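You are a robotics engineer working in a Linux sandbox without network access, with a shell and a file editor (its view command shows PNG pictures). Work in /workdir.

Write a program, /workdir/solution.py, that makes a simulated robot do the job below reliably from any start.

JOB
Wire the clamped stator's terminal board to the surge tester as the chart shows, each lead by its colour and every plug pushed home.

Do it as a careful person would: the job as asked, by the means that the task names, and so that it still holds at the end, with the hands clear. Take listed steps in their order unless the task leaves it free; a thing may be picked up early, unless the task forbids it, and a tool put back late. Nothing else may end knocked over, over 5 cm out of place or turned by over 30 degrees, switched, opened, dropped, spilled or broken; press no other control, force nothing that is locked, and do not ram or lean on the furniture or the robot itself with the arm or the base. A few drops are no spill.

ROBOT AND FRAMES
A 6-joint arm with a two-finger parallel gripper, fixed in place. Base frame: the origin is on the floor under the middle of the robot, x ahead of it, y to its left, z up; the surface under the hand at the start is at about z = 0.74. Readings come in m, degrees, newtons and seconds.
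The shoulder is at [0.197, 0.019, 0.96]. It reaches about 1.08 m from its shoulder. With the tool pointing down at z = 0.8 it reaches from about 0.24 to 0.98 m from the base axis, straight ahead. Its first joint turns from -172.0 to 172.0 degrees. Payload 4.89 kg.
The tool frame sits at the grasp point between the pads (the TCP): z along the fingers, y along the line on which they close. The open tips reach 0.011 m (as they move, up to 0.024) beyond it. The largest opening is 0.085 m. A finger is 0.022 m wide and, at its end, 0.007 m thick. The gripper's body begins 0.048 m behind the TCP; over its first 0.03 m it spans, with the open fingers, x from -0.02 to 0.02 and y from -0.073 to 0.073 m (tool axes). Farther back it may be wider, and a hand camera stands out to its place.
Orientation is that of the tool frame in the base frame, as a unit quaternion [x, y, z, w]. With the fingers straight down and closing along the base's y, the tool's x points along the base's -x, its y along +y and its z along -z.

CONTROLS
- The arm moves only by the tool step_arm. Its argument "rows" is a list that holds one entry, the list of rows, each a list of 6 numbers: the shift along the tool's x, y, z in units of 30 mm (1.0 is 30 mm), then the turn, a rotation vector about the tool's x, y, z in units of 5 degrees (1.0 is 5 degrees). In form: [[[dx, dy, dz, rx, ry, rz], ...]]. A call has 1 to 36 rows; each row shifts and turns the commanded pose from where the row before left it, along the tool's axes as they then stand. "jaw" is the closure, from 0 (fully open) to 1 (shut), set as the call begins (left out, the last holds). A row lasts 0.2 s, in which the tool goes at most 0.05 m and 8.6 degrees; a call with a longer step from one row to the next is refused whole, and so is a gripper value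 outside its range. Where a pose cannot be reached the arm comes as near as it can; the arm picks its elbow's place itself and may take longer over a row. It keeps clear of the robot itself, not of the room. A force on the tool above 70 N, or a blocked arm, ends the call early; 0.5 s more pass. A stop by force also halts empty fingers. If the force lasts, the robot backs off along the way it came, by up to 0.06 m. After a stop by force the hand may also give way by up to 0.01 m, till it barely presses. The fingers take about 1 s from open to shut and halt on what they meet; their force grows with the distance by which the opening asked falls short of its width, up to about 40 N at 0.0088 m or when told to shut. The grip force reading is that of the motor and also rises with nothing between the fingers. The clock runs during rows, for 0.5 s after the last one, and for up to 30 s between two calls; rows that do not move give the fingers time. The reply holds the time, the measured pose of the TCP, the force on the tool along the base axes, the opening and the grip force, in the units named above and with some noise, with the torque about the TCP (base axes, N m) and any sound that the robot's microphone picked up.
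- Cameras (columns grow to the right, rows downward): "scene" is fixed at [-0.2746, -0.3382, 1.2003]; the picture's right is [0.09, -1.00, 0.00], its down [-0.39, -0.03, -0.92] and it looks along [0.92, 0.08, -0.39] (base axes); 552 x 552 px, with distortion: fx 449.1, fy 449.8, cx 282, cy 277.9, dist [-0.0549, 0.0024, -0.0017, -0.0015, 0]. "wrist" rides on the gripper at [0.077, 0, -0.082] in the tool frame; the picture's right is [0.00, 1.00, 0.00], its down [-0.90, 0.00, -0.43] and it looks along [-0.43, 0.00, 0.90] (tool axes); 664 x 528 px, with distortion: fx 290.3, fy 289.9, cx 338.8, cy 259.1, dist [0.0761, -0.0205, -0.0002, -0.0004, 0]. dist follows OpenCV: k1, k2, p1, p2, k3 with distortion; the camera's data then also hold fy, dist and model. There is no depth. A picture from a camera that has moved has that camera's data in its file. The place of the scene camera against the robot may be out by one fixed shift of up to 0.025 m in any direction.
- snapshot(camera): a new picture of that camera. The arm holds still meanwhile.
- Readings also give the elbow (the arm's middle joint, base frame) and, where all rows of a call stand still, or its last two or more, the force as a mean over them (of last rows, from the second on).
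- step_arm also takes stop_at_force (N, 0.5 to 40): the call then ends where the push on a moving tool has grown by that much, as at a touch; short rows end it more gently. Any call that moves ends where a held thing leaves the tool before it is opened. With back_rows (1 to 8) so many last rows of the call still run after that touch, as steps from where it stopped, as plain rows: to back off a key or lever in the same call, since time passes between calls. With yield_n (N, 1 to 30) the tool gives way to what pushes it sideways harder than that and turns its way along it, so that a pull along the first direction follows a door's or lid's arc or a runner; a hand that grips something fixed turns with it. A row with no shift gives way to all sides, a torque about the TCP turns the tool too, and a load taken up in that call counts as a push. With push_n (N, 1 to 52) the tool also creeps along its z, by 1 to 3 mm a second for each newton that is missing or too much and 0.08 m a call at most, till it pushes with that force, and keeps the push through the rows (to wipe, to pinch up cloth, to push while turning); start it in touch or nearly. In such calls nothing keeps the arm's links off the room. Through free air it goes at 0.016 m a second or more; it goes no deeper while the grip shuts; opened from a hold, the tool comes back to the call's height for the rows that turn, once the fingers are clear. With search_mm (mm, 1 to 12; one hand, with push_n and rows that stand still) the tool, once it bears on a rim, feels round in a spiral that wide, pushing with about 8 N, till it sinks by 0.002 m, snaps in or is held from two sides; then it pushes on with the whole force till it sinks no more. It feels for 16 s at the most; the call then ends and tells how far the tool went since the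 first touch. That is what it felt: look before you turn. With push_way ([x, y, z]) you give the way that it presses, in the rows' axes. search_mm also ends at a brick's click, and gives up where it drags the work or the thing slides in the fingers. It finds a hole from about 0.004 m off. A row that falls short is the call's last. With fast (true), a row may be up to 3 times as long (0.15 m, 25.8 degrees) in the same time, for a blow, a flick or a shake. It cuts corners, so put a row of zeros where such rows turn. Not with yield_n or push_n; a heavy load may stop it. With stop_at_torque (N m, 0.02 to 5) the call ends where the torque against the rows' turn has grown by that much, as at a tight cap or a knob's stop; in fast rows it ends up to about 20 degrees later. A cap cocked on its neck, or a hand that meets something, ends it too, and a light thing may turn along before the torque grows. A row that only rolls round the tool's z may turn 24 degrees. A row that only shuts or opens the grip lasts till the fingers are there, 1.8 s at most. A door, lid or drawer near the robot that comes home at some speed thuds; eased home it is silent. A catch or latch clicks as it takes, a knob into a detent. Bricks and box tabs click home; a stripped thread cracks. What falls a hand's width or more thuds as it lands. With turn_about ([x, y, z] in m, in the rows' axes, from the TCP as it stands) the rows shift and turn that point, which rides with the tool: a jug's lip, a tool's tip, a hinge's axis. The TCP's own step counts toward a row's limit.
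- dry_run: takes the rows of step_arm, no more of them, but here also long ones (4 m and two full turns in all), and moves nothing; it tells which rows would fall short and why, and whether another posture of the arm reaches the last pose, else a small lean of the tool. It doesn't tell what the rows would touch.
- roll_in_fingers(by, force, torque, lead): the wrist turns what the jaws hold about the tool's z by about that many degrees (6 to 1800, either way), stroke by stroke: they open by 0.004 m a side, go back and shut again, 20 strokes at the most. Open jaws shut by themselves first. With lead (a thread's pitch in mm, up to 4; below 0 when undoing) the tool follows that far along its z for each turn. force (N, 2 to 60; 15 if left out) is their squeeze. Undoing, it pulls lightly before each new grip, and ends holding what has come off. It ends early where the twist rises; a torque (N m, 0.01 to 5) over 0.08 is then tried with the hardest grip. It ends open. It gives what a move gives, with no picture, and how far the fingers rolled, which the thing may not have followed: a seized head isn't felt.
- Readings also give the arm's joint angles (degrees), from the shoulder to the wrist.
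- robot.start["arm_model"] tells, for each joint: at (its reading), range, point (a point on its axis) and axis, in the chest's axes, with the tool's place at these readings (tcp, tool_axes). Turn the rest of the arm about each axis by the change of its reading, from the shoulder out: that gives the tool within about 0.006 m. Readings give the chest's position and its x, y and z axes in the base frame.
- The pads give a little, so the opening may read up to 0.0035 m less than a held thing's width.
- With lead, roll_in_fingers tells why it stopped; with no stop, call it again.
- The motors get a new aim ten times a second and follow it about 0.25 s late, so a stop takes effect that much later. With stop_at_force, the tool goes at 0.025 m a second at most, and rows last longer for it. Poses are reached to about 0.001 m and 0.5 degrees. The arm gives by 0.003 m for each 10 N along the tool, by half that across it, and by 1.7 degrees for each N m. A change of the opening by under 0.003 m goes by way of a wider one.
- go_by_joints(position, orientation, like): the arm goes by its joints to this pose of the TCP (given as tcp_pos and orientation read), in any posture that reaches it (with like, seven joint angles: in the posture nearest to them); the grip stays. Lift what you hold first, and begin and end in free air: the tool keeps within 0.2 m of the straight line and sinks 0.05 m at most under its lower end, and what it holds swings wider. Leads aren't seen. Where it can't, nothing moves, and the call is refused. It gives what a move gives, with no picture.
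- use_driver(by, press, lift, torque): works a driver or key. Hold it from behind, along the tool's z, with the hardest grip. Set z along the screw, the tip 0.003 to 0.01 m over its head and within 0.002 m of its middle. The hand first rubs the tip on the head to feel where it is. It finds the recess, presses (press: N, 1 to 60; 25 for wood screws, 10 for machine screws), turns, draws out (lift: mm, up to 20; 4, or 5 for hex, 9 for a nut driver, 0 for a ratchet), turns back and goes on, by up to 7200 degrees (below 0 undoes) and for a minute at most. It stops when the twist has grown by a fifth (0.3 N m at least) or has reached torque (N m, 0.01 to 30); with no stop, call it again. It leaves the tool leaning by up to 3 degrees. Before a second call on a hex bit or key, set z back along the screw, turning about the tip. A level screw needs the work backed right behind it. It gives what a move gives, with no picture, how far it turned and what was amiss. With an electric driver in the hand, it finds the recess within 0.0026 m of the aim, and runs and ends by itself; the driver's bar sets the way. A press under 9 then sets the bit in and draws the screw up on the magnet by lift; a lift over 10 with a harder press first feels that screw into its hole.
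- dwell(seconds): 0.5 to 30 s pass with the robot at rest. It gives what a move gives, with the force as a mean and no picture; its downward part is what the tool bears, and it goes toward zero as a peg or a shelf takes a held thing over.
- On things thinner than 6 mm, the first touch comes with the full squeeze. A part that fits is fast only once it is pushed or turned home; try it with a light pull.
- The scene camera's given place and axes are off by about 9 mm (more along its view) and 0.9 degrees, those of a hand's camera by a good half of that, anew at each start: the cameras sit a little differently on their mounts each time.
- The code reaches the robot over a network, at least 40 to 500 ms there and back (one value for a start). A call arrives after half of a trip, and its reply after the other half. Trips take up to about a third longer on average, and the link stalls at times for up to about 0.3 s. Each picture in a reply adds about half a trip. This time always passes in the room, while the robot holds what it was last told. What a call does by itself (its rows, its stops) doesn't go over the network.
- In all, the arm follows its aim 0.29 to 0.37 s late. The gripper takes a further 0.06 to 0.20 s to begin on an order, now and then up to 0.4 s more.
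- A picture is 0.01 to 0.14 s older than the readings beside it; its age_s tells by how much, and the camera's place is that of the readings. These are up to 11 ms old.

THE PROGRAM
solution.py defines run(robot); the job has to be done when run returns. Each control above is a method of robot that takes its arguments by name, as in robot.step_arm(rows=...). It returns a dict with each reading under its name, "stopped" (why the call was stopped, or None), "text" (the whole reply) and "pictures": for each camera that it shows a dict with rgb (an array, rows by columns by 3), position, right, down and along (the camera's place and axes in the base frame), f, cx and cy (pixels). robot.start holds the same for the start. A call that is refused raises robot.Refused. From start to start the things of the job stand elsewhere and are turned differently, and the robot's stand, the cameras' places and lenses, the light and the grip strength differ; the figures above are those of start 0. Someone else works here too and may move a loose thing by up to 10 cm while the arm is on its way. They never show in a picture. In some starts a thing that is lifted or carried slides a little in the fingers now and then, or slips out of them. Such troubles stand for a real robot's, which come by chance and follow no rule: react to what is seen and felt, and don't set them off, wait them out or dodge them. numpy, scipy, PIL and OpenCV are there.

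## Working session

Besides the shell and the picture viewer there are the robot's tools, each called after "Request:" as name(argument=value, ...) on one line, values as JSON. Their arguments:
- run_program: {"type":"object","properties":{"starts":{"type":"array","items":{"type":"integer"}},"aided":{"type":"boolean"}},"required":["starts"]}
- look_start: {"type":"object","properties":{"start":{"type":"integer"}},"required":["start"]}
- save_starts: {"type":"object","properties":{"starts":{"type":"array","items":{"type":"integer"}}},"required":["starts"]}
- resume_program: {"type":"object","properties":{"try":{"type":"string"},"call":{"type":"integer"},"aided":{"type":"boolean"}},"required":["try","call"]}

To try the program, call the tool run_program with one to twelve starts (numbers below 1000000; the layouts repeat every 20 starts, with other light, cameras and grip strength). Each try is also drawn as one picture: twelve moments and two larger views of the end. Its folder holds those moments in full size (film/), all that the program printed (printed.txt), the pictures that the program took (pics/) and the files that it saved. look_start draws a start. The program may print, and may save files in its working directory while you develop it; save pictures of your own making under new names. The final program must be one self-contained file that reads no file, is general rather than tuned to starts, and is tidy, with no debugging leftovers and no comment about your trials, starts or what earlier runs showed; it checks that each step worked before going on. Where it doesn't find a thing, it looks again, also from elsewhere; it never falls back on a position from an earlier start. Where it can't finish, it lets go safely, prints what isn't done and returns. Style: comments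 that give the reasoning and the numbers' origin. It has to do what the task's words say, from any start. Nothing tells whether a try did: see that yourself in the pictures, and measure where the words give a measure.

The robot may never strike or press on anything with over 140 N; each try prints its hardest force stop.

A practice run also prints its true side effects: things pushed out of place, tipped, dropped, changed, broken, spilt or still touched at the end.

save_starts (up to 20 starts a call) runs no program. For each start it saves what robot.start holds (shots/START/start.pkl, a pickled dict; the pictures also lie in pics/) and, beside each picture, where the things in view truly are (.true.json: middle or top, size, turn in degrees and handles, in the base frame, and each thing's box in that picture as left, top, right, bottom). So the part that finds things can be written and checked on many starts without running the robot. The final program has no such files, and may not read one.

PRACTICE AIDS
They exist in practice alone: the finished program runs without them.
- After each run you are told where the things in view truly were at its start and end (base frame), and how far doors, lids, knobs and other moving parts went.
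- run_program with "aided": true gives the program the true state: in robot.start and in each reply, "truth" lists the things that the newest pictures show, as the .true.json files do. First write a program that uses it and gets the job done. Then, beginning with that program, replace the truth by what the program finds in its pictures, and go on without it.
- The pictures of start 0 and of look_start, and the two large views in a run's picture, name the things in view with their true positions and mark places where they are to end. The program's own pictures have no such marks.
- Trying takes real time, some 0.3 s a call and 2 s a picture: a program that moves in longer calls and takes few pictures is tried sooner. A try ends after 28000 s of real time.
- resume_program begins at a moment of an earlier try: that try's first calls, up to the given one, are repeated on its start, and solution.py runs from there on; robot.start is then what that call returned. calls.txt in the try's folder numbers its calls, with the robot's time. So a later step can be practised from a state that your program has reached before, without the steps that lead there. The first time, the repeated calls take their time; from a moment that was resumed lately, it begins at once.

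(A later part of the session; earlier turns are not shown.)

Request:
run_program(starts=[34,36,28,35,20,21,37,38,33,29,26,31], aided=true)

```text
start 34: the program ran to its end; ended at 2955 s after 804 calls; force stops 1, the hardest at 70 N; side effects: none; picture: runs/016_start34/film.png
truly, at the start (base frame, m): red test lead middle [0.351, 0.711, 0.746]; red plug middle [0.491, 0.734, 0.747], turned -86.0 degrees; red plug middle [0.487, 0.692, 0.748], turned -88.0 degrees; yellow test lead middle [0.334, 0.176, 0.743]; yellow plug middle [0.474, 0.177, 0.747], turned -97.0 degrees; yellow plug middle [0.469, 0.139, 0.747], turned -97.0 degrees; blue test lead middle [0.377, 0.66, 0.745]; blue plug middle [0.515, 0.644, 0.747], turned -101.0 degrees; blue plug middle [0.507, 0.611, 0.747], turned -103.0 degrees; black test lead middle [0.353, 0.024, 0.744]; black plug middle [0.48, -0.035, 0.748], turned -124.0 degrees; black plug middle [0.459, -0.068, 0.748], turned -123.0 degrees; white test lead middle [0.407, 0.752, 0.744]; white plug middle [0.507, 0.85, 0.747], turned -55.0 degrees; white plug middle [0.531, 0.821, 0.747], turned -53.0 degrees; green test lead middle [0.391, -0.021, 0.744]
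truly, at the end (base frame, m): red test lead middle [0.392, 0.411, 0.809]; red plug middle [0.414, 0.517, 0.793], turned 148.0 degrees; red plug middle [0.466, 0.331, 0.794], turned 13.0 degrees; yellow test lead middle [0.383, 0.233, 0.78]; yellow plug middle [0.517, 0.197, 0.747], turned 87.0 degrees; yellow plug middle [0.466, 0.287, 0.793], turned 77.0 degrees; blue test lead middle [0.399, 0.369, 0.8]; blue plug middle [0.466, 0.243, 0.793], turned 173.0 degrees; blue plug middle [0.414, 0.429, 0.794], turned 127.0 degrees; black test lead middle [0.42, 0.33, 0.848]; black plug middle [0.414, 0.331, 0.793], turned 53.0 degrees; black plug middle [0.466, 0.473, 0.793], turned 35.0 degrees; white test lead middle [0.318, 0.576, 0.749]; white plug middle [0.444, 0.677, 0.752], turned -164.0 degrees; white plug middle [0.365, 0.391, 0.786], turned -21.0 degrees; green test lead middle [0.396, 0.374, 0.828]
Trying again: the fingers closed to 6.0 mm, not on what they were meant for alone
Trying again: the plug has slid in the fingers
Trying again: the plug did not go into its socket
Trying again: the plug has slid in the fingers
Trying again: the plug has slid in the fingers
Trying again: there is no way from here to the socket
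Trying again: the fingers did not get down beside the plug
Trying again: the plug has slid in the fingers
Trying again: there is no way from here to the socket
Trying again: the plug has slid in the fingers
Trying again: the plug has slid in the fingers
Trying again: the plug has slid in the fingers
Trying again: the plug has slid in the fingers
Trying again: the yellow plug lies where the hand cannot get at it
Trying again: the yellow plug lies where the hand cannot get at it
Trying again: the yellow plug lies where the hand cannot get at it
Trying again: the yellow plug lies where the hand cannot get at it
Trying again: the yellow plug lies where the hand cannot get at it
Trying again: the yellow plug lies where the hand cannot get at it
Trying again: the yellow plug lies where the hand cannot get at it
Trying again: the yellow plug lies where the hand cannot get at it
Trying again: the yellow plug lies where the hand cannot get at it
Trying again: the yellow plug lies where the hand cannot get at it
Trying again: the yellow plug lies where the hand cannot get at it
Trying again: the yellow plug lies where the hand cannot get at it
Trying again: the yellow plug lies where the hand cannot get at it
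Trying again: the yellow plug lies where the hand cannot get at it
Trying again: the yellow plug lies where the hand cannot get at it
Trying again: the yellow plug lies where the hand cannot get at it
Not done: socket 3 of the terminal board lacks its white plug
Not done: socket 5 of the terminal board lacks its yellow plug
Not done: socket 5 of the tester lacks its white plug

start 36: the program ran to its end; ended at 1249 s after 388 calls; force stops 0; side effects: none; picture: runs/016_start36/film.png
truly, at the start (base frame, m): red test lead middle [0.688, -0.219, 0.743]; red plug middle [0.807, -0.291, 0.747], turned -129.0 degrees; red plug middle [0.784, -0.321, 0.747], turned -129.0 degrees; yellow test lead middle [0.183, -0.534, 0.743]; yellow plug middle [0.314, -0.582, 0.747], turned -118.0 degrees; yellow plug middle [0.299, -0.615, 0.748], turned -118.0 degrees; blue test lead middle [0.629, -0.264, 0.743]; blue plug middle [0.736, -0.354, 0.747], turned -138.0 degrees; blue plug middle [0.708, -0.38, 0.747], turned -138.0 degrees; black test lead middle [0.278, -0.688, 0.743]; black plug middle [0.332, -0.818, 0.747], turned -165.0 degrees; black plug middle [0.295, -0.828, 0.747], turned -165.0 degrees; white test lead middle [0.699, -0.025, 0.743]; white plug middle [0.809, -0.113, 0.747], turned -136.0 degrees; white plug middle [0.781, -0.139, 0.747], turned -136.0 degrees; green test lead middle [0.257, -0.606, 0.745]
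truly, at the end (base frame, m): red test lead middle [0.421, -0.338, 0.824]; red plug middle [0.422, -0.449, 0.793], turned -156.0 degrees; red plug middle [0.517, -0.281, 0.793], turned -2.0 degrees; yellow test lead middle [0.38, -0.38, 0.799]; yellow plug middle [0.391, -0.48, 0.793], turned -8.0 degrees; yellow plug middle [0.486, -0.312, 0.793], turned -28.0 degrees; blue test lead middle [0.485, -0.447, 0.834]; blue plug middle [0.36, -0.511, 0.793], turned 94.0 degrees; blue plug middle [0.455, -0.343, 0.793], turned 94.0 degrees; black test lead middle [0.448, -0.346, 0.819]; black plug middle [0.385, -0.412, 0.793], turned -3.0 degrees; black plug middle [0.523, -0.348, 0.793], turned -93.0 degrees; white test lead middle [0.485, -0.462, 0.845]; white plug middle [0.355, -0.443, 0.793], turned 97.0 degrees; white plug middle [0.491, -0.38, 0.793], turned 56.0 degrees; green test lead middle [0.437, -0.4, 0.805]
Trying again: the plug gave way in the fingers instead of going in
Trying again: the hand was stopped on its way: stopped in row 15: the force on the tool changed by as much as was asked; the commanded pose now lies on the row's line, as far along as the tool got

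start 28: the program ran to its end; ended at 1106 s after 310 calls; force stops 0; side effects: none; picture: runs/016_start28/film.png
truly, at the start (base frame, m): red test lead middle [0.851, -0.001, 0.743]; red plug middle [0.988, -0.031, 0.747], turned -110.0 degrees; red plug middle [0.975, -0.066, 0.747], turned -110.0 degrees; yellow test lead middle [0.41, -0.301, 0.743]; yellow plug middle [0.504, -0.405, 0.747], turned -130.0 degrees; blue test lead middle [0.771, -0.016, 0.744]; blue plug middle [0.893, -0.069, 0.747], turned -108.0 degrees; blue plug middle [0.881, -0.106, 0.747], turned -108.0 degrees; black test lead middle [0.414, -0.426, 0.743]; black plug middle [0.494, -0.542, 0.747], turned -138.0 degrees; white test lead middle [0.909, 0.179, 0.743]; white plug middle [1.01, 0.081, 0.747], turned -142.0 degrees; white plug middle [0.98, 0.057, 0.747], turned -142.0 degrees; green test lead middle [0.293, -0.294, 0.743]; green plug middle [0.416, -0.365, 0.747], turned -127.0 degrees; green plug middle [0.38, -0.404, 0.748], turned -133.0 degrees
truly, at the end (base frame, m): red test lead middle [0.721, -0.124, 0.835]; red plug middle [0.599, -0.202, 0.793], turned -162.0 degrees; red plug middle [0.694, -0.033, 0.793], turned 101.0 degrees; yellow test lead middle [0.554, -0.141, 0.81]; yellow plug middle [0.568, -0.233, 0.793], turned 38.0 degrees; yellow plug middle [0.662, -0.065, 0.793], turned -3.0 degrees; blue test lead middle [0.542, -0.135, 0.793]; blue plug middle [0.631, -0.096, 0.793], turned 108.0 degrees; blue plug middle [0.537, -0.264, 0.793], turned -73.0 degrees; black test lead middle [0.64, -0.215, 0.847]; black plug middle [0.562, -0.165, 0.793], turned -4.0 degrees; black plug middle [0.699, -0.102, 0.794], turned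 -115.0 degrees; white test lead middle [0.585, -0.101, 0.794]; white plug middle [0.531, -0.196, 0.793], turned 130.0 degrees; white plug middle [0.668, -0.133, 0.793], turned 115.0 degrees; green test lead middle [0.596, -0.123, 0.81]

start 35: the program ran to its end; ended at 1527 s after 427 calls; force stops 0; side effects: none; picture: runs/016_start35/film.png
truly, at the start (base frame, m): red test lead middle [0.903, 0.065, 0.743]; red plug middle [1.022, -0.009, 0.747], turned -130.0 degrees; red plug middle [0.997, -0.038, 0.747], turned -130.0 degrees; yellow test lead middle [0.489, -0.211, 0.743]; yellow plug middle [0.547, -0.34, 0.747], turned -160.0 degrees; yellow plug middle [0.51, -0.347, 0.747], turned -164.0 degrees; blue test lead middle [0.867, -0.02, 0.743]; blue plug middle [0.98, -0.099, 0.747], turned -127.0 degrees; blue plug middle [0.957, -0.129, 0.747], turned -127.0 degrees; black test lead middle [0.233, -0.399, 0.743]; black plug middle [0.37, -0.427, 0.747], turned -110.0 degrees; black plug middle [0.357, -0.463, 0.747], turned -110.0 degrees; white test lead middle [1.005, 0.05, 0.743]; white plug middle [1.121, -0.029, 0.747], turned -132.0 degrees; white plug middle [1.095, -0.058, 0.747], turned -132.0 degrees; green test lead middle [0.473, -0.32, 0.743]
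truly, at the end (base frame, m): red test lead middle [0.792, -0.131, 0.83]; red plug middle [0.67, -0.202, 0.793], turned 149.0 degrees; red plug middle [0.764, -0.033, 0.793], turned 94.0 degrees; yellow test lead middle [0.732, -0.206, 0.832]; yellow plug middle [0.639, -0.233, 0.793], turned 55.0 degrees; yellow plug middle [0.733, -0.065, 0.793], turned 11.0 degrees; blue test lead middle [0.612, -0.153, 0.797]; blue plug middle [0.702, -0.095, 0.793], turned 95.0 degrees; blue plug middle [0.607, -0.264, 0.793], turned 19.0 degrees; black test lead middle [0.712, -0.218, 0.843]; black plug middle [0.633, -0.165, 0.793], turned -9.0 degrees; black plug middle [0.77, -0.101, 0.794], turned -96.0 degrees; white test lead middle [0.643, -0.104, 0.818]; white plug middle [0.602, -0.196, 0.793], turned -141.0 degrees; white plug middle [0.739, -0.132, 0.793], turned -54.0 degrees; green test lead middle [0.649, -0.117, 0.82]
Trying again: the plug has slid in the fingers

start 20: the program ran to its end; ended at 1054 s after 343 calls; force stops 0; side effects: none; picture: runs/016_start20/film.png
truly, at the start (base frame, m): red test lead middle [0.843, -0.057, 0.743]; red plug middle [0.945, -0.153, 0.747], turned -141.0 degrees; red plug middle [0.915, -0.177, 0.747], turned -141.0 degrees; yellow test lead middle [0.428, -0.403, 0.743]; yellow plug middle [0.515, -0.515, 0.747], turned -155.0 degrees; yellow plug middle [0.48, -0.531, 0.747], turned -155.0 degrees; blue test lead middle [0.74, 0.011, 0.743]; blue plug middle [0.798, -0.117, 0.747], turned -164.0 degrees; blue plug middle [0.761, -0.128, 0.747], turned -164.0 degrees; black test lead middle [0.409, -0.513, 0.745]; black plug middle [0.493, -0.624, 0.747], turned -154.0 degrees;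 black plug middle [0.458, -0.642, 0.747], turned -154.0 degrees; white test lead middle [0.833, 0.153, 0.743]; white plug middle [0.9, 0.029, 0.747], turned -159.0 degrees; white plug middle [0.864, 0.016, 0.747], turned -159.0 degrees; green test lead middle [0.258, -0.487, 0.743]
truly, at the end (base frame, m): red test lead middle [0.684, -0.232, 0.831]; red plug middle [0.564, -0.308, 0.793], turned -137.0 degrees; red plug middle [0.658, -0.139, 0.793], turned 98.0 degrees; yellow test lead middle [0.544, -0.271, 0.814]; yellow plug middle [0.627, -0.171, 0.793], turned -176.0 degrees; yellow plug middle [0.532, -0.339, 0.793], turned 49.0 degrees; blue test lead middle [0.624, -0.312, 0.835]; blue plug middle [0.501, -0.37, 0.793], turned 123.0 degrees; blue plug middle [0.596, -0.202, 0.793], turned 94.0 degrees; black test lead middle [0.61, -0.322, 0.85]; black plug middle [0.527, -0.271, 0.793], turned 3.0 degrees; black plug middle [0.664, -0.207, 0.793], turned 9.0 degrees; white test lead middle [0.548, -0.208, 0.803]; white plug middle [0.496, -0.302, 0.793], turned 127.0 degrees; white plug middle [0.633, -0.238, 0.793], turned 117.0 degrees; green test lead middle [0.582, -0.259, 0.832]

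start 21: the program ran to its end; ended at 2312 s after 677 calls; force stops 0; side effects: none; picture: runs/016_start21/film.png
truly, at the start (base frame, m): red test lead middle [0.848, 0.123, 0.743]; red plug middle [0.965, 0.046, 0.747], turned -131.0 degrees; red plug middle [0.94, 0.017, 0.747], turned -131.0 degrees; yellow test lead middle [0.477, -0.312, 0.743]; yellow plug middle [0.595, -0.388, 0.747], turned -131.0 degrees; yellow plug middle [0.57, -0.417, 0.747], turned -131.0 degrees; blue test lead middle [0.874, 0.012, 0.743]; blue plug middle [0.992, -0.064, 0.747], turned -131.0 degrees; blue plug middle [0.967, -0.093, 0.747], turned -131.0 degrees; black test lead middle [0.389, -0.41, 0.746]; black plug middle [0.446, -0.537, 0.748], turned 19.0 degrees; black plug middle [0.398, -0.547, 0.748], turned 2.0 degrees; white test lead middle [1.034, 0.107, 0.743]; white plug middle [1.117, -0.006, 0.747], turned -152.0 degrees; white plug middle [1.083, -0.024, 0.747], turned -152.0 degrees; green test lead middle [0.372, -0.436, 0.747]
truly, at the end (base frame, m): red test lead middle [0.793, -0.128, 0.834]; red plug middle [0.67, -0.202, 0.793], turned -166.0 degrees; red plug middle [0.764, -0.033, 0.793], turned 95.0 degrees; yellow test lead middle [0.631, -0.156, 0.81]; yellow plug middle [0.638, -0.233, 0.793], turned 26.0 degrees; yellow plug middle [0.733, -0.064, 0.793], turned -20.0 degrees; blue test lead middle [0.728, -0.193, 0.83]; blue plug middle [0.608, -0.264, 0.793], turned 128.0 degrees; blue plug middle [0.702, -0.096, 0.793], turned 101.0 degrees; black test lead middle [0.653, -0.146, 0.826]; black plug middle [0.633, -0.165, 0.793], turned -108.0 degrees; black plug middle [0.77, -0.101, 0.793], turned -44.0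 degrees; white test lead middle [0.661, -0.116, 0.795]; white plug middle [0.602, -0.196, 0.793], turned 107.0 degrees; white plug middle [0.739, -0.132, 0.793], turned 120.0 degrees; green test lead middle [0.682, -0.157, 0.805]
Trying again: the fingers did not get down beside the plug
Trying again: the fingers did not get down beside the plug
Trying again: no loose black plug was seen
Trying again: the fingers did not get down beside the plug
Trying again: the fingers did not get down beside the plug
Trying again: no loose black plug was seen
Trying again: the fingers did not get down beside the plug
Trying again: the plug has slid in the fingers
Trying again: the black plug lies where the hand cannot get at it
Trying again: the black plug lies where the hand cannot get at it
Trying again: the hand was stopped on its way: stopped in row 1: the force on the tool changed by as much as was asked; the commanded pose now lies on the row's line, as far along as the tool got
Trying again: the plug did not go into its socket
Trying again: the plug has slid in the fingers

start 37: the program ran to its end; ended at 2236 s after 658 calls; force stops 0; side effects: none; picture: runs/016_start37/film.png
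truly, at the start (base frame, m): red test lead middle [0.658, -0.42, 0.743]; red plug middle [0.68, -0.558, 0.747], turned -178.0 degrees; red plug middle [0.642, -0.559, 0.747], turned -178.0 degrees; yellow test lead middle [0.146, -0.359, 0.743]; yellow plug middle [0.099, -0.493, 0.747], turned 144.0 degrees; yellow plug middle [0.067, -0.471, 0.747], turned 144.0 degrees; blue test lead middle [0.609, -0.316, 0.743]; blue plug middle [0.604, -0.456, 0.747], turned 170.0 degrees; blue plug middle [0.566, -0.45, 0.747], turned 170.0 degrees; black test lead middle [-0.069, -0.452, 0.743]; black plug middle [-0.067, -0.592, 0.747], turned 173.0 degrees; black plug middle [-0.105, -0.588, 0.747], turned 173.0 degrees; white test lead middle [0.768, -0.45, 0.743]; white plug middle [0.788, -0.589, 0.747], turned -179.0 degrees; white plug middle [0.75, -0.589, 0.747], turned -179.0 degrees; green test lead middle [0.038, -0.465, 0.743]
truly, at the end (base frame, m): red test lead middle [0.415, -0.506, 0.832]; red plug middle [0.281, -0.466, 0.793], turned 176.0 degrees; red plug middle [0.467, -0.414, 0.793], turned 51.0 degrees; yellow test lead middle [0.294, -0.401, 0.813]; yellow plug middle [0.423, -0.414, 0.793], turned -40.0 degrees; yellow plug middle [0.237, -0.466, 0.793], turned -10.0 degrees; blue test lead middle [0.322, -0.511, 0.835]; blue plug middle [0.193, -0.466, 0.793], turned 41.0 degrees; blue plug middle [0.379, -0.414, 0.793], turned 46.0 degrees; black test lead middle [0.339, -0.473, 0.834]; black plug middle [0.423, -0.466, 0.793], turned -119.0 degrees; black plug middle [0.281, -0.414, 0.793], turned 180.0 degrees; white test lead middle [0.346, -0.389, 0.796]; white plug middle [0.237, -0.414, 0.793], turned 69.0 degrees; white plug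 middle [0.379, -0.466, 0.793], turned 71.0 degrees; green test lead middle [0.316, -0.501, 0.849]
Trying again: the fingers did not get down beside the plug
Trying again: the fingers did not get down beside the plug
Trying again: the fingers did not get down beside the plug
Trying again: no loose black plug was seen
Trying again: the plug has slid in the fingers
Trying again: the hand was stopped on its way: out of reach
solution.py:1209: RuntimeWarning: invalid value encountered in arccos
  tips, lean, paths = place + 0.02 * axes[:, 2], np.arccos(-axes[2, 2]), []
Trying again: the fingers did not get down beside the plug
Trying again: the fingers closed to 0.1 mm, not on what they were meant for alone

start 38: the program ran to its end; ended at 1377 s after 410 calls; force stops 0; side effects: none; picture: runs/016_start38/film.png
truly, at the start (base frame, m): red test lead middle [0.721, 0.154, 0.744]; red plug middle [0.768, 0.021, 0.747], turned -165.0 degrees; red plug middle [0.712, 0.013, 0.748], turned -178.0 degrees; yellow test lead middle [0.344, -0.256, 0.754]; yellow plug middle [0.418, -0.368, 0.747], turned 36.0 degrees; yellow plug middle [0.387, -0.389, 0.747], turned 19.0 degrees; blue test lead middle [0.697, 0.058, 0.743]; blue plug middle [0.772, -0.06, 0.747], turned -157.0 degrees; blue plug middle [0.737, -0.075, 0.747], turned -157.0 degrees; black test lead middle [0.184, -0.436, 0.743]; black plug middle [0.276, -0.542, 0.747], turned -147.0 degrees; black plug middle [0.244, -0.563, 0.747], turned -147.0 degrees; white test lead middle [0.777, 0.179, 0.744]; white plug middle [0.887, 0.097, 0.747], turned -136.0 degrees; white plug middle [0.866, 0.068, 0.747], turned -138.0 degrees; green test lead middle [0.235, -0.29, 0.743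]
truly, at the end (base frame, m): red test lead middle [0.496, -0.125, 0.807]; red plug middle [0.587, -0.068, 0.793], turned 93.0 degrees; red plug middle [0.493, -0.237, 0.793], turned 17.0 degrees; yellow test lead middle [0.477, -0.175, 0.811]; yellow plug middle [0.556, -0.1, 0.793], turned 159.0 degrees; yellow plug middle [0.462, -0.268, 0.793], turned 49.0 degrees; blue test lead middle [0.552, -0.229, 0.827]; blue plug middle [0.431, -0.299, 0.793], turned 134.0 degrees; blue plug middle [0.525, -0.131, 0.793], turned 98.0 degrees; black test lead middle [0.534, -0.252, 0.845]; black plug middle [0.456, -0.2, 0.793], turned -5.0 degrees; black plug middle [0.593, -0.137, 0.793], turned -4.0 degrees; white test lead middle [0.479, -0.138, 0.793]; white plug middle [0.425, -0.231, 0.793], turned 135.0 degrees; white plug middle [0.562, -0.168, 0.793], turned 108.0 degrees; green test lead middle [0.479, -0.149, 0.806]
Trying again: the plug slipped out of the fingers
Trying again: the fingers closed to 0.0 mm, not on what they were meant for alone
Trying again: the fingers closed to 0.0 mm, not on what they were meant for alone
Trying again: the plug slipped out of the fingers

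start 33: the program ran to its end; ended at 1958 s after 585 calls; force stops 0; side effects: none; picture: runs/016_start33/film.png
truly, at the start (base frame, m): red test lead middle [0.404, 0.484, 0.743]; red plug middle [0.539, 0.522, 0.747], turned -82.0 degrees; red plug middle [0.544, 0.484, 0.747], turned -82.0 degrees; yellow test lead middle [0.357, -0.012, 0.743]; yellow plug middle [0.495, -0.033, 0.747], turned -107.0 degrees; yellow plug middle [0.484, -0.07, 0.747], turned -107.0 degrees; blue test lead middle [0.467, 0.384, 0.743]; blue plug middle [0.599, 0.424, 0.747], turned -75.0 degrees; blue plug middle [0.608, 0.387, 0.747], turned -75.0 degrees; black test lead middle [0.323, -0.286, 0.743]; black plug middle [0.456, -0.242, 0.747], turned -80.0 degrees; black plug middle [0.463, -0.279, 0.747], turned -80.0 degrees; white test lead middle [0.446, 0.574, 0.743]; white plug middle [0.585, 0.595, 0.747], turned -89.0 degrees; white plug middle [0.585, 0.556, 0.747], turned -89.0 degrees; green test lead middle [0.453, -0.09, 0.743]
truly, at the end (base frame, m): red test lead middle [0.492, 0.273, 0.824]; red plug middle [0.466, 0.131, 0.793], turned -101.0 degrees; red plug middle [0.414, 0.317, 0.793], turned 141.0 degrees; yellow test lead middle [0.439, 0.145, 0.832]; yellow plug middle [0.466, 0.087, 0.793], turned 101.0 degrees; yellow plug middle [0.414, 0.273, 0.793], turned 65.0 degrees; blue test lead middle [0.391, 0.157, 0.795]; blue plug middle [0.414, 0.229, 0.793], turned 142.0 degrees; blue plug middle [0.466, 0.043, 0.793], turned -32.0 degrees; black test lead middle [0.508, 0.465, 0.755]; black plug middle [0.5, 0.308, 0.789], turned 12.0 degrees; black plug middle [0.427, 0.455, 0.748], turned -151.0 degrees; white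 test lead middle [0.389, 0.199, 0.801]; white plug middle [0.414, 0.087, 0.793], turned 176.0 degrees; white plug middle [0.466, 0.229, 0.793], turned 169.0 degrees; green test lead middle [0.408, 0.178, 0.833]
Trying again: the plug has slid in the fingers
Trying again: the plug has slid in the fingers
Trying again: the fingers closed to 0.0 mm, not on what they were meant for alone
Not done: socket 2 of the terminal board lacks its black plug
Not done: socket 4 of the tester lacks its black plug

start 29: the program ran to its end; ended at 1280 s after 427 calls; force stops 0; side effects: none; picture: runs/016_start29/film.png
truly, at the start (base frame, m): red test lead middle [0.684, 0.123, 0.743]; red plug middle [0.734, -0.008, 0.747], turned -167.0 degrees; red plug middle [0.697, -0.016, 0.747], turned -167.0 degrees; yellow test lead middle [0.225, -0.298, 0.743]; yellow plug middle [0.333, -0.387, 0.747], turned -137.0 degrees; yellow plug middle [0.305, -0.413, 0.747], turned -137.0 degrees; blue test lead middle [0.624, -0.029, 0.743]; blue plug middle [0.723, -0.128, 0.747], turned -143.0 degrees; blue plug middle [0.692, -0.151, 0.747], turned -143.0 degrees; black test lead middle [0.072, -0.533, 0.743]; black plug middle [0.212, -0.551, 0.747], turned -105.0 degrees; black plug middle [0.202, -0.588, 0.747], turned -105.0 degrees; white test lead middle [0.825, 0.178, 0.743]; white plug middle [0.873, 0.046, 0.747], turned -168.0 degrees; white plug middle [0.836, 0.038, 0.747], turned -168.0 degrees; green test lead middle [0.122, -0.363, 0.743]
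truly, at the end (base frame, m): red test lead middle [0.583, -0.195, 0.835]; red plug middle [0.458, -0.272, 0.793], turned 120.0 degrees; red plug middle [0.552, -0.104, 0.793], turned 105.0 degrees; yellow test lead middle [0.436, -0.209, 0.812]; yellow plug middle [0.521, -0.135, 0.793], turned 180.0 degrees; yellow plug middle [0.426, -0.303, 0.793], turned 53.0 degrees; blue test lead middle [0.396, -0.211, 0.8]; blue plug middle [0.395, -0.334, 0.793], turned 119.0 degrees; blue plug middle [0.49, -0.166, 0.793], turned 106.0 degrees; black test lead middle [0.493, -0.283, 0.85]; black plug middle [0.421, -0.235, 0.793], turned -4.0 degrees; black plug middle [0.558, -0.172, 0.793], turned -133.0 degrees; white test lead middle [0.439, -0.171, 0.805]; white plug middle [0.39, -0.266, 0.793], turned 131.0 degrees; white plug middle [0.527, -0.203, 0.793], turned 136.0 degrees; green test lead middle [0.434, -0.172, 0.843]
Trying again: the plug did not go into its socket

start 26: the program ran to its end; ended at 1100 s after 344 calls; force stops 0; side effects: none; picture: runs/016_start26/film.png
truly, at the start (base frame, m): red test lead middle [0.806, 0.098, 0.743]; red plug middle [0.847, -0.036, 0.747], turned -171.0 degrees; red plug middle [0.809, -0.042, 0.747], turned -171.0 degrees; yellow test lead middle [0.275, -0.368, 0.743]; yellow plug middle [0.405, -0.418, 0.747], turned -119.0 degrees; yellow plug middle [0.387, -0.452, 0.747], turned -119.0 degrees; blue test lead middle [0.657, -0.039, 0.743]; blue plug middle [0.782, -0.102, 0.747], turned -125.0 degrees; blue plug middle [0.76, -0.134, 0.747], turned -125.0 degrees; black test lead middle [0.241, -0.593, 0.743]; black plug middle [0.369, -0.652, 0.747], turned -123.0 degrees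; black plug middle [0.348, -0.684, 0.747], turned -123.0 degrees; white test lead middle [0.932, 0.029, 0.743]; white plug middle [0.976, -0.104, 0.747], turned -170.0 degrees; white plug middle [0.938, -0.111, 0.747], turned -170.0 degrees; green test lead middle [0.365, -0.565, 0.743]
truly, at the end (base frame, m): red test lead middle [0.572, -0.187, 0.799]; red plug middle [0.564, -0.307, 0.793], turned 110.0 degrees; red plug middle [0.658, -0.139, 0.793], turned 98.0 degrees; yellow test lead middle [0.533, -0.233, 0.808]; yellow plug middle [0.532, -0.339, 0.793], turned 60.0 degrees; yellow plug middle [0.627, -0.17, 0.793], turned -23.0 degrees; blue test lead middle [0.508, -0.257, 0.801]; blue plug middle [0.596, -0.202, 0.793], turned 96.0 degrees; blue plug middle [0.501, -0.37, 0.793], turned 17.0 degrees; black test lead middle [0.602, -0.32, 0.849]; black plug middle [0.527, -0.271, 0.793], turned -4.0 degrees; black plug middle [0.664, -0.207, 0.794], turned -116.0 degrees; white test lead middle [0.547, -0.202, 0.806]; white plug middle [0.496, -0.302, 0.793], turned 135.0 degrees; white plug middle [0.633, -0.238, 0.793], turned 123.0 degrees; green test lead middle [0.581, -0.256, 0.821]
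Trying again: the hand was stopped on its way: stopped in row 9: the force on the tool changed by as much as was asked; the commanded pose now lies on the row's line, as far along as the tool got

start 31: the program ran to its end; ended at 1277 s after 392 calls; force stops 0; side effects: none; picture: runs/016_start31/film.png
truly, at the start (base frame, m): red test lead middle [0.713, 0.145, 0.743]; red plug middle [0.833, 0.078, 0.747], turned -129.0 degrees; red plug middle [0.816, 0.048, 0.747], turned -133.0 degrees; yellow test lead middle [0.409, -0.281, 0.743]; yellow plug middle [0.451, -0.406, 0.747], turned -169.0 degrees; blue test lead middle [0.646, 0.091, 0.745]; blue plug middle [0.745, -0.009, 0.747], turned 44.0 degrees; blue plug middle [0.71, -0.027, 0.747], turned 27.0 degrees; black test lead middle [0.393, -0.482, 0.743]; black plug middle [0.464, -0.596, 0.747], turned -153.0 degrees; white test lead middle [0.931, 0.044, 0.743]; white plug middle [1.048, -0.031, 0.747], turned -127.0 degrees; white plug middle [1.025, -0.062, 0.747], turned -127.0 degrees; green test lead middle [0.388, -0.379, 0.743]; green plug middle [0.451, -0.498, 0.747], turned -156.0 degrees
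truly, at the end (base frame, m): red test lead middle [0.683, -0.159, 0.835]; red plug middle [0.564, -0.237, 0.793], turned -142.0 degrees; red plug middle [0.658, -0.069, 0.793], turned 96.0 degrees; yellow test lead middle [0.518, -0.189, 0.814]; yellow plug middle [0.627, -0.1, 0.793], turned 158.0 degrees; yellow plug middle [0.533, -0.268, 0.793], turned 32.0 degrees; blue test lead middle [0.516, -0.182, 0.789]; blue plug middle [0.501, -0.299, 0.793], turned -68.0 degrees; blue plug middle [0.596, -0.131, 0.793], turned -92.0 degrees; black test lead middle [0.629, -0.25, 0.84]; black plug middle [0.527, -0.2, 0.793], turned -5.0 degrees; black plug middle [0.664, -0.136, 0.793], turned -1.0 degrees; white test lead middle [0.56, -0.138, 0.798]; white plug middle [0.496, -0.231, 0.793], turned 119.0 degrees; white plug middle [0.633, -0.168, 0.793], turned 41.0 degrees; green test lead middle [0.559, -0.149, 0.822]
```

```bash
cd /workdir; ls; wc -l src/*; cat build.sh; cat nt.sh
```

```text
__pycache__
build.sh
dev.py
devwrap.py
exp0.py
exp1.py
exp2.py
exp3.py
exp4.py
exp5.py
exp6.py
exp7.py
exp8.py
fl.pkl
held.pkl
layouts.pkl
lib.py
mkres.py
mont.py
nt.sh
pics
pm.py
pm2.py
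runs
shots
solution.py
src
src_old1
src_old2
src_old3
src_old4
start0
sub.py
t1.py
t10.py
t11.py
t12.py
t13.py
t14.py
t15.py
t16.py
t17.py
t18.py
t19.py
t2.py
t20.py
t21.py
t22.py
t23.py
t24.py
t25.py
t26.py
t27.py
t28.py
t29.py
t3.py
t30.py
t31.py
t4.py
t5.py
t6.py
t7.py
t8.py
t9.py
tl.py
v
    80 src/a_head.py
   212 src/b_arm.py
   122 src/c_sockets.py
    51 src/d_bench.py
    70 src/e_chart.py
   258 src/f_plugs.py
   258 src/w_job.py
   377 src/x_hands.py
   244 src/y_shift.py
   144 src/z_run.py
  1816 total
#!/bin/bash
# build.sh [experiment]: development build of solution.py
cd /workdir
if [ -n "$1" ]; then cat src/[a-y]_*.py $1 devwrap.py > solution.py; else cat src/[a-z]_*.py devwrap.py > solution.py; fi
python3 -m py_compile solution.py
#!/bin/bash
# nt.sh RUN [from to]: notes without noise
grep -v -E "~  \['stops so far[^']*'\]$|~  \['heard: snap'\]" runs/$1/notes.txt | sed -E "s/'stops so far[^']*'//; s/stopped in row ([0-9]+): the force on the tool changed by as much a/force row \1/; s/  +/ /g; s/([0-9]\.[0-9]{3})[0-9]/\1/g" | awk -v a=${2:-0} -v b=${3:-99999} '{n=substr($1,2)+0; if(n>=a&&n<=b)print}' | cut -c1-170
```

```bash
cd /workdir; cat src/z_run.py
```

```text
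# ---------------------------------------------------------------- the job

class Job(Shifter):
    """Decides afresh after every step, from what stands in the sockets and what is seen on the table."""

    PATIENCE, STEPS = 16, 100   # tries for one plug, and for all

    def __init__(self, robot):
        super().__init__(robot)
        self.wanted = [None] * 12                       # the chart's colour for each socket
        self.tried = {colour: [] for colour in COLOURS}   # what has been tried since a plug of this colour last went home

    def burden(self, plug, sight):
        """How much it speaks against taking this plug next.

        A cable drags along what lies on it, and an outer plug's cable sweeps its twin against the units.  A lead
        that has been begun is finished before more cables come to lie on it."""
        def out(p):
            return abs(self.bench.local(p.middle)[1])

        def covers(p):
            return np.sqrt(sight.cables.covers(p, [c for c in self.open_colours() if c != p.colour], LEAD * (0.7 if begun else 0.52)))

        begun, twins = len(self.sockets_with(plug.colour)), [p for p in sight.plugs if p.colour == plug.colour and p is not plug]
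        sweeps = any(out(twin) < out(plug) and self.bench.room(twin.middle) < 0.09 for twin in twins)
        return (6 * covers(plug) + 3 * sum(map(covers, twins)) + 2 * sweeps + 10 * out(plug) + 5 * (1 - plug.quality)
                + 0.5 * self.worn(plug.middle, 0.01) - 2.5 * begun + 0.4 * len(self.tried[plug.colour]))

    def socket_for(self, plug):
        """The nearer socket comes first, so that the twin is dragged least."""
        empty = [socket for socket in range(12) if self.wanted[socket] == plug.colour and socket not in self.standing]
        return min(empty, key=lambda socket: np.linalg.norm(self.bench.sockets[socket] - plug.face))

    def choose(self, colours):
        """The colour to work on next, and a sight that shows a loose plug of it, if one was found."""
        begun = [colour for colour in colours if self.sockets_with(colour)]
        sight = self.find(begun or colours)
        if not sight:
            self.phantoms = []
            return min(begun or colours, key=lambda colour: len(self.tried[colour])), None
        plug = min((p for p in sight.plugs if p.colour in colours), key=lambda p: self.burden(p, sight))
        note("seen", *["%s %.2f %.1f," % (p.colour[:3], p.quality, self.burden(p, sight)) for p in sight.plugs], [p.colour[:3] for p in sight.doubtful])
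        self.side = np.sign(self.bench.local(plug.face)[1])
        if (self.tried[plug.colour] or plug.quality < 0.9 or unit(sight.eye - plug.face)[2] < 0.8
                or not self.plan(plug, sight.others(plug), self.socket_for(plug))):
            closer = self.overview(plug.middle, 0.25)
            own = [p for p in closer.plugs if p.colour == plug.colour]
            if all(p.gap(plug.middle) > 0.01 for p in own):
                self.phantoms.append(plug.middle)
            if own or plug.quality < 0.9:
                sight = closer
        return plug.colour, sight

    def work_on(self, colour, sight):
        """Do the simplest thing for this lead that is possible and has not failed too often."""
        tried = self.tried[colour]
        self.wary = bool(tried)
        plugs = [p for p in sight.plugs if p.colour == colour] if sight else []
        burdens = [self.burden(p, sight) for p in plugs]
        options = [(rank + burden - min(burdens), way, (plug, sight, self.socket_for(plug))) for plug, burden in zip(plugs, burdens)
                   for way, rank in ((self.connect, 3.6 * (sight.cables.flanks(plug) > 0.5)), (self.move_plug, 1.5), (self.draw_cable, 2.6))]
        if plugs or not sight or len(tried) > 2:
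            options.append((5.2 - 0.25 * len(tried), self.haul, (colour,)))
        # After the plug has been shifted, taking it as it lies deserves a fresh try.
        counts = tried if not tried or tried[-1] == self.connect else [way for way in tried if way != self.connect]
        for _, way, arguments in sorted(options, key=lambda option: option[0] + counts.count(option[1])):
            note("==", colour, arguments[-1], way.__name__, len(plugs), len(tried))
            tried.append(way)
            if way(*arguments):
                return
            tried.pop()
        tried += [None] * (1 if sight else 4)
        raise Trouble(f"the {colour} plug lies where the hand cannot get at it" if plugs else f"no loose {colour} plug was seen")

    def check_standing(self):
        """A plug was heard to pop out.  Feel the standing ones, the least visible first, and press them home."""
        arm, bench = self.arm, self.bench
        view = self.look_at(bench.at(-0.04, 0, PANEL_HEIGHT), 0.33, yaw=bench.yaw, lean=0.3)

        def visible(socket):
            plug = Plug("", bench.sockets[socket], -UP)
            return fit_plug([view], plug, lambda face, way: np.r_[(face - plug.face) / 0.001, way[:2] / 0.02], (0.0015,)).quality

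        held = plug_in_hand(np.radians(35))
        for socket in sorted(self.standing, key=visible):
            ways = [(gap - (kin is not arm.kin), kin, yaw) for kin in arm.postures for yaw, gap in zip(*self.insertion_yaws(held, socket, kin))]
            if self.pops < arm.heard("pop") and ways:
                _, kin, yaw = max(ways, key=lambda way: way[0])
                # Held 5 mm higher than usual, a plug that stands proud can be pushed all the way.
                home = upright_pose(bench.sockets[socket] + UP * 0.005, held, yaw)
                self.reach_standing(home, kin)
                arm.grip(0)
                note("check", socket, arm.width)
                if arm.width < THICK[0]:
                    del self.standing[socket]
                self.pops += socket not in self.standing or self.push_home(home, arm.heard("snap"))
                self.withdraw()
        self.pops = arm.heard("pop")

    def recover(self):
        """After trouble: put down what the hand holds and take the hand away."""
        try:
            if self.holding():
                self.set_down()
            self.let_go()
            self.rise()
        except Trouble as trouble:
            print(trouble)

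    def do(self):
        self.wanted = self.colours_of_sockets(self.survey())
        # The side far from the shoulder is cleared first, since a lead from the cramped side may have to be laid out there.
        self.side = np.sign(self.bench.local(self.base)[1]) * -1
        for side in (-self.side, self.side):
            self.overview(self.bench.at(0.05, 0.33 * side))
        for _ in range(self.STEPS):
            colours, before = [c for c in self.open_colours() if len(self.tried[c]) < self.PATIENCE], set(self.standing)
            try:
                if self.pops < self.arm.heard("pop"):
                    self.check_standing()
                elif colours:
                    self.work_on(*self.choose(colours))
                else:
                    break
            except Trouble as trouble:
                print(f"Trying again: {trouble}")
                note("trouble", trouble)
                self.recover()
            for socket in set(self.standing) - before:
                self.tried[self.wanted[socket]], self.spots = [], []
        # The hand ends open and well above the leads.
        self.travel(self.viewpoint(self.bench.at(-0.04, 0, PANEL_HEIGHT), 0.35, self.bench.yaw), opening=0.085)


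def run(robot):
    job = Job(robot)
    try:
        job.do()
    except Trouble as trouble:
        print(trouble)
    for socket in range(12):
        if socket not in job.standing:
            print(f"Not done: socket {socket % 6 + 1} of the {'tester' if socket >= 6 else 'terminal board'} lacks its {job.wanted[socket] or ''} plug")
```

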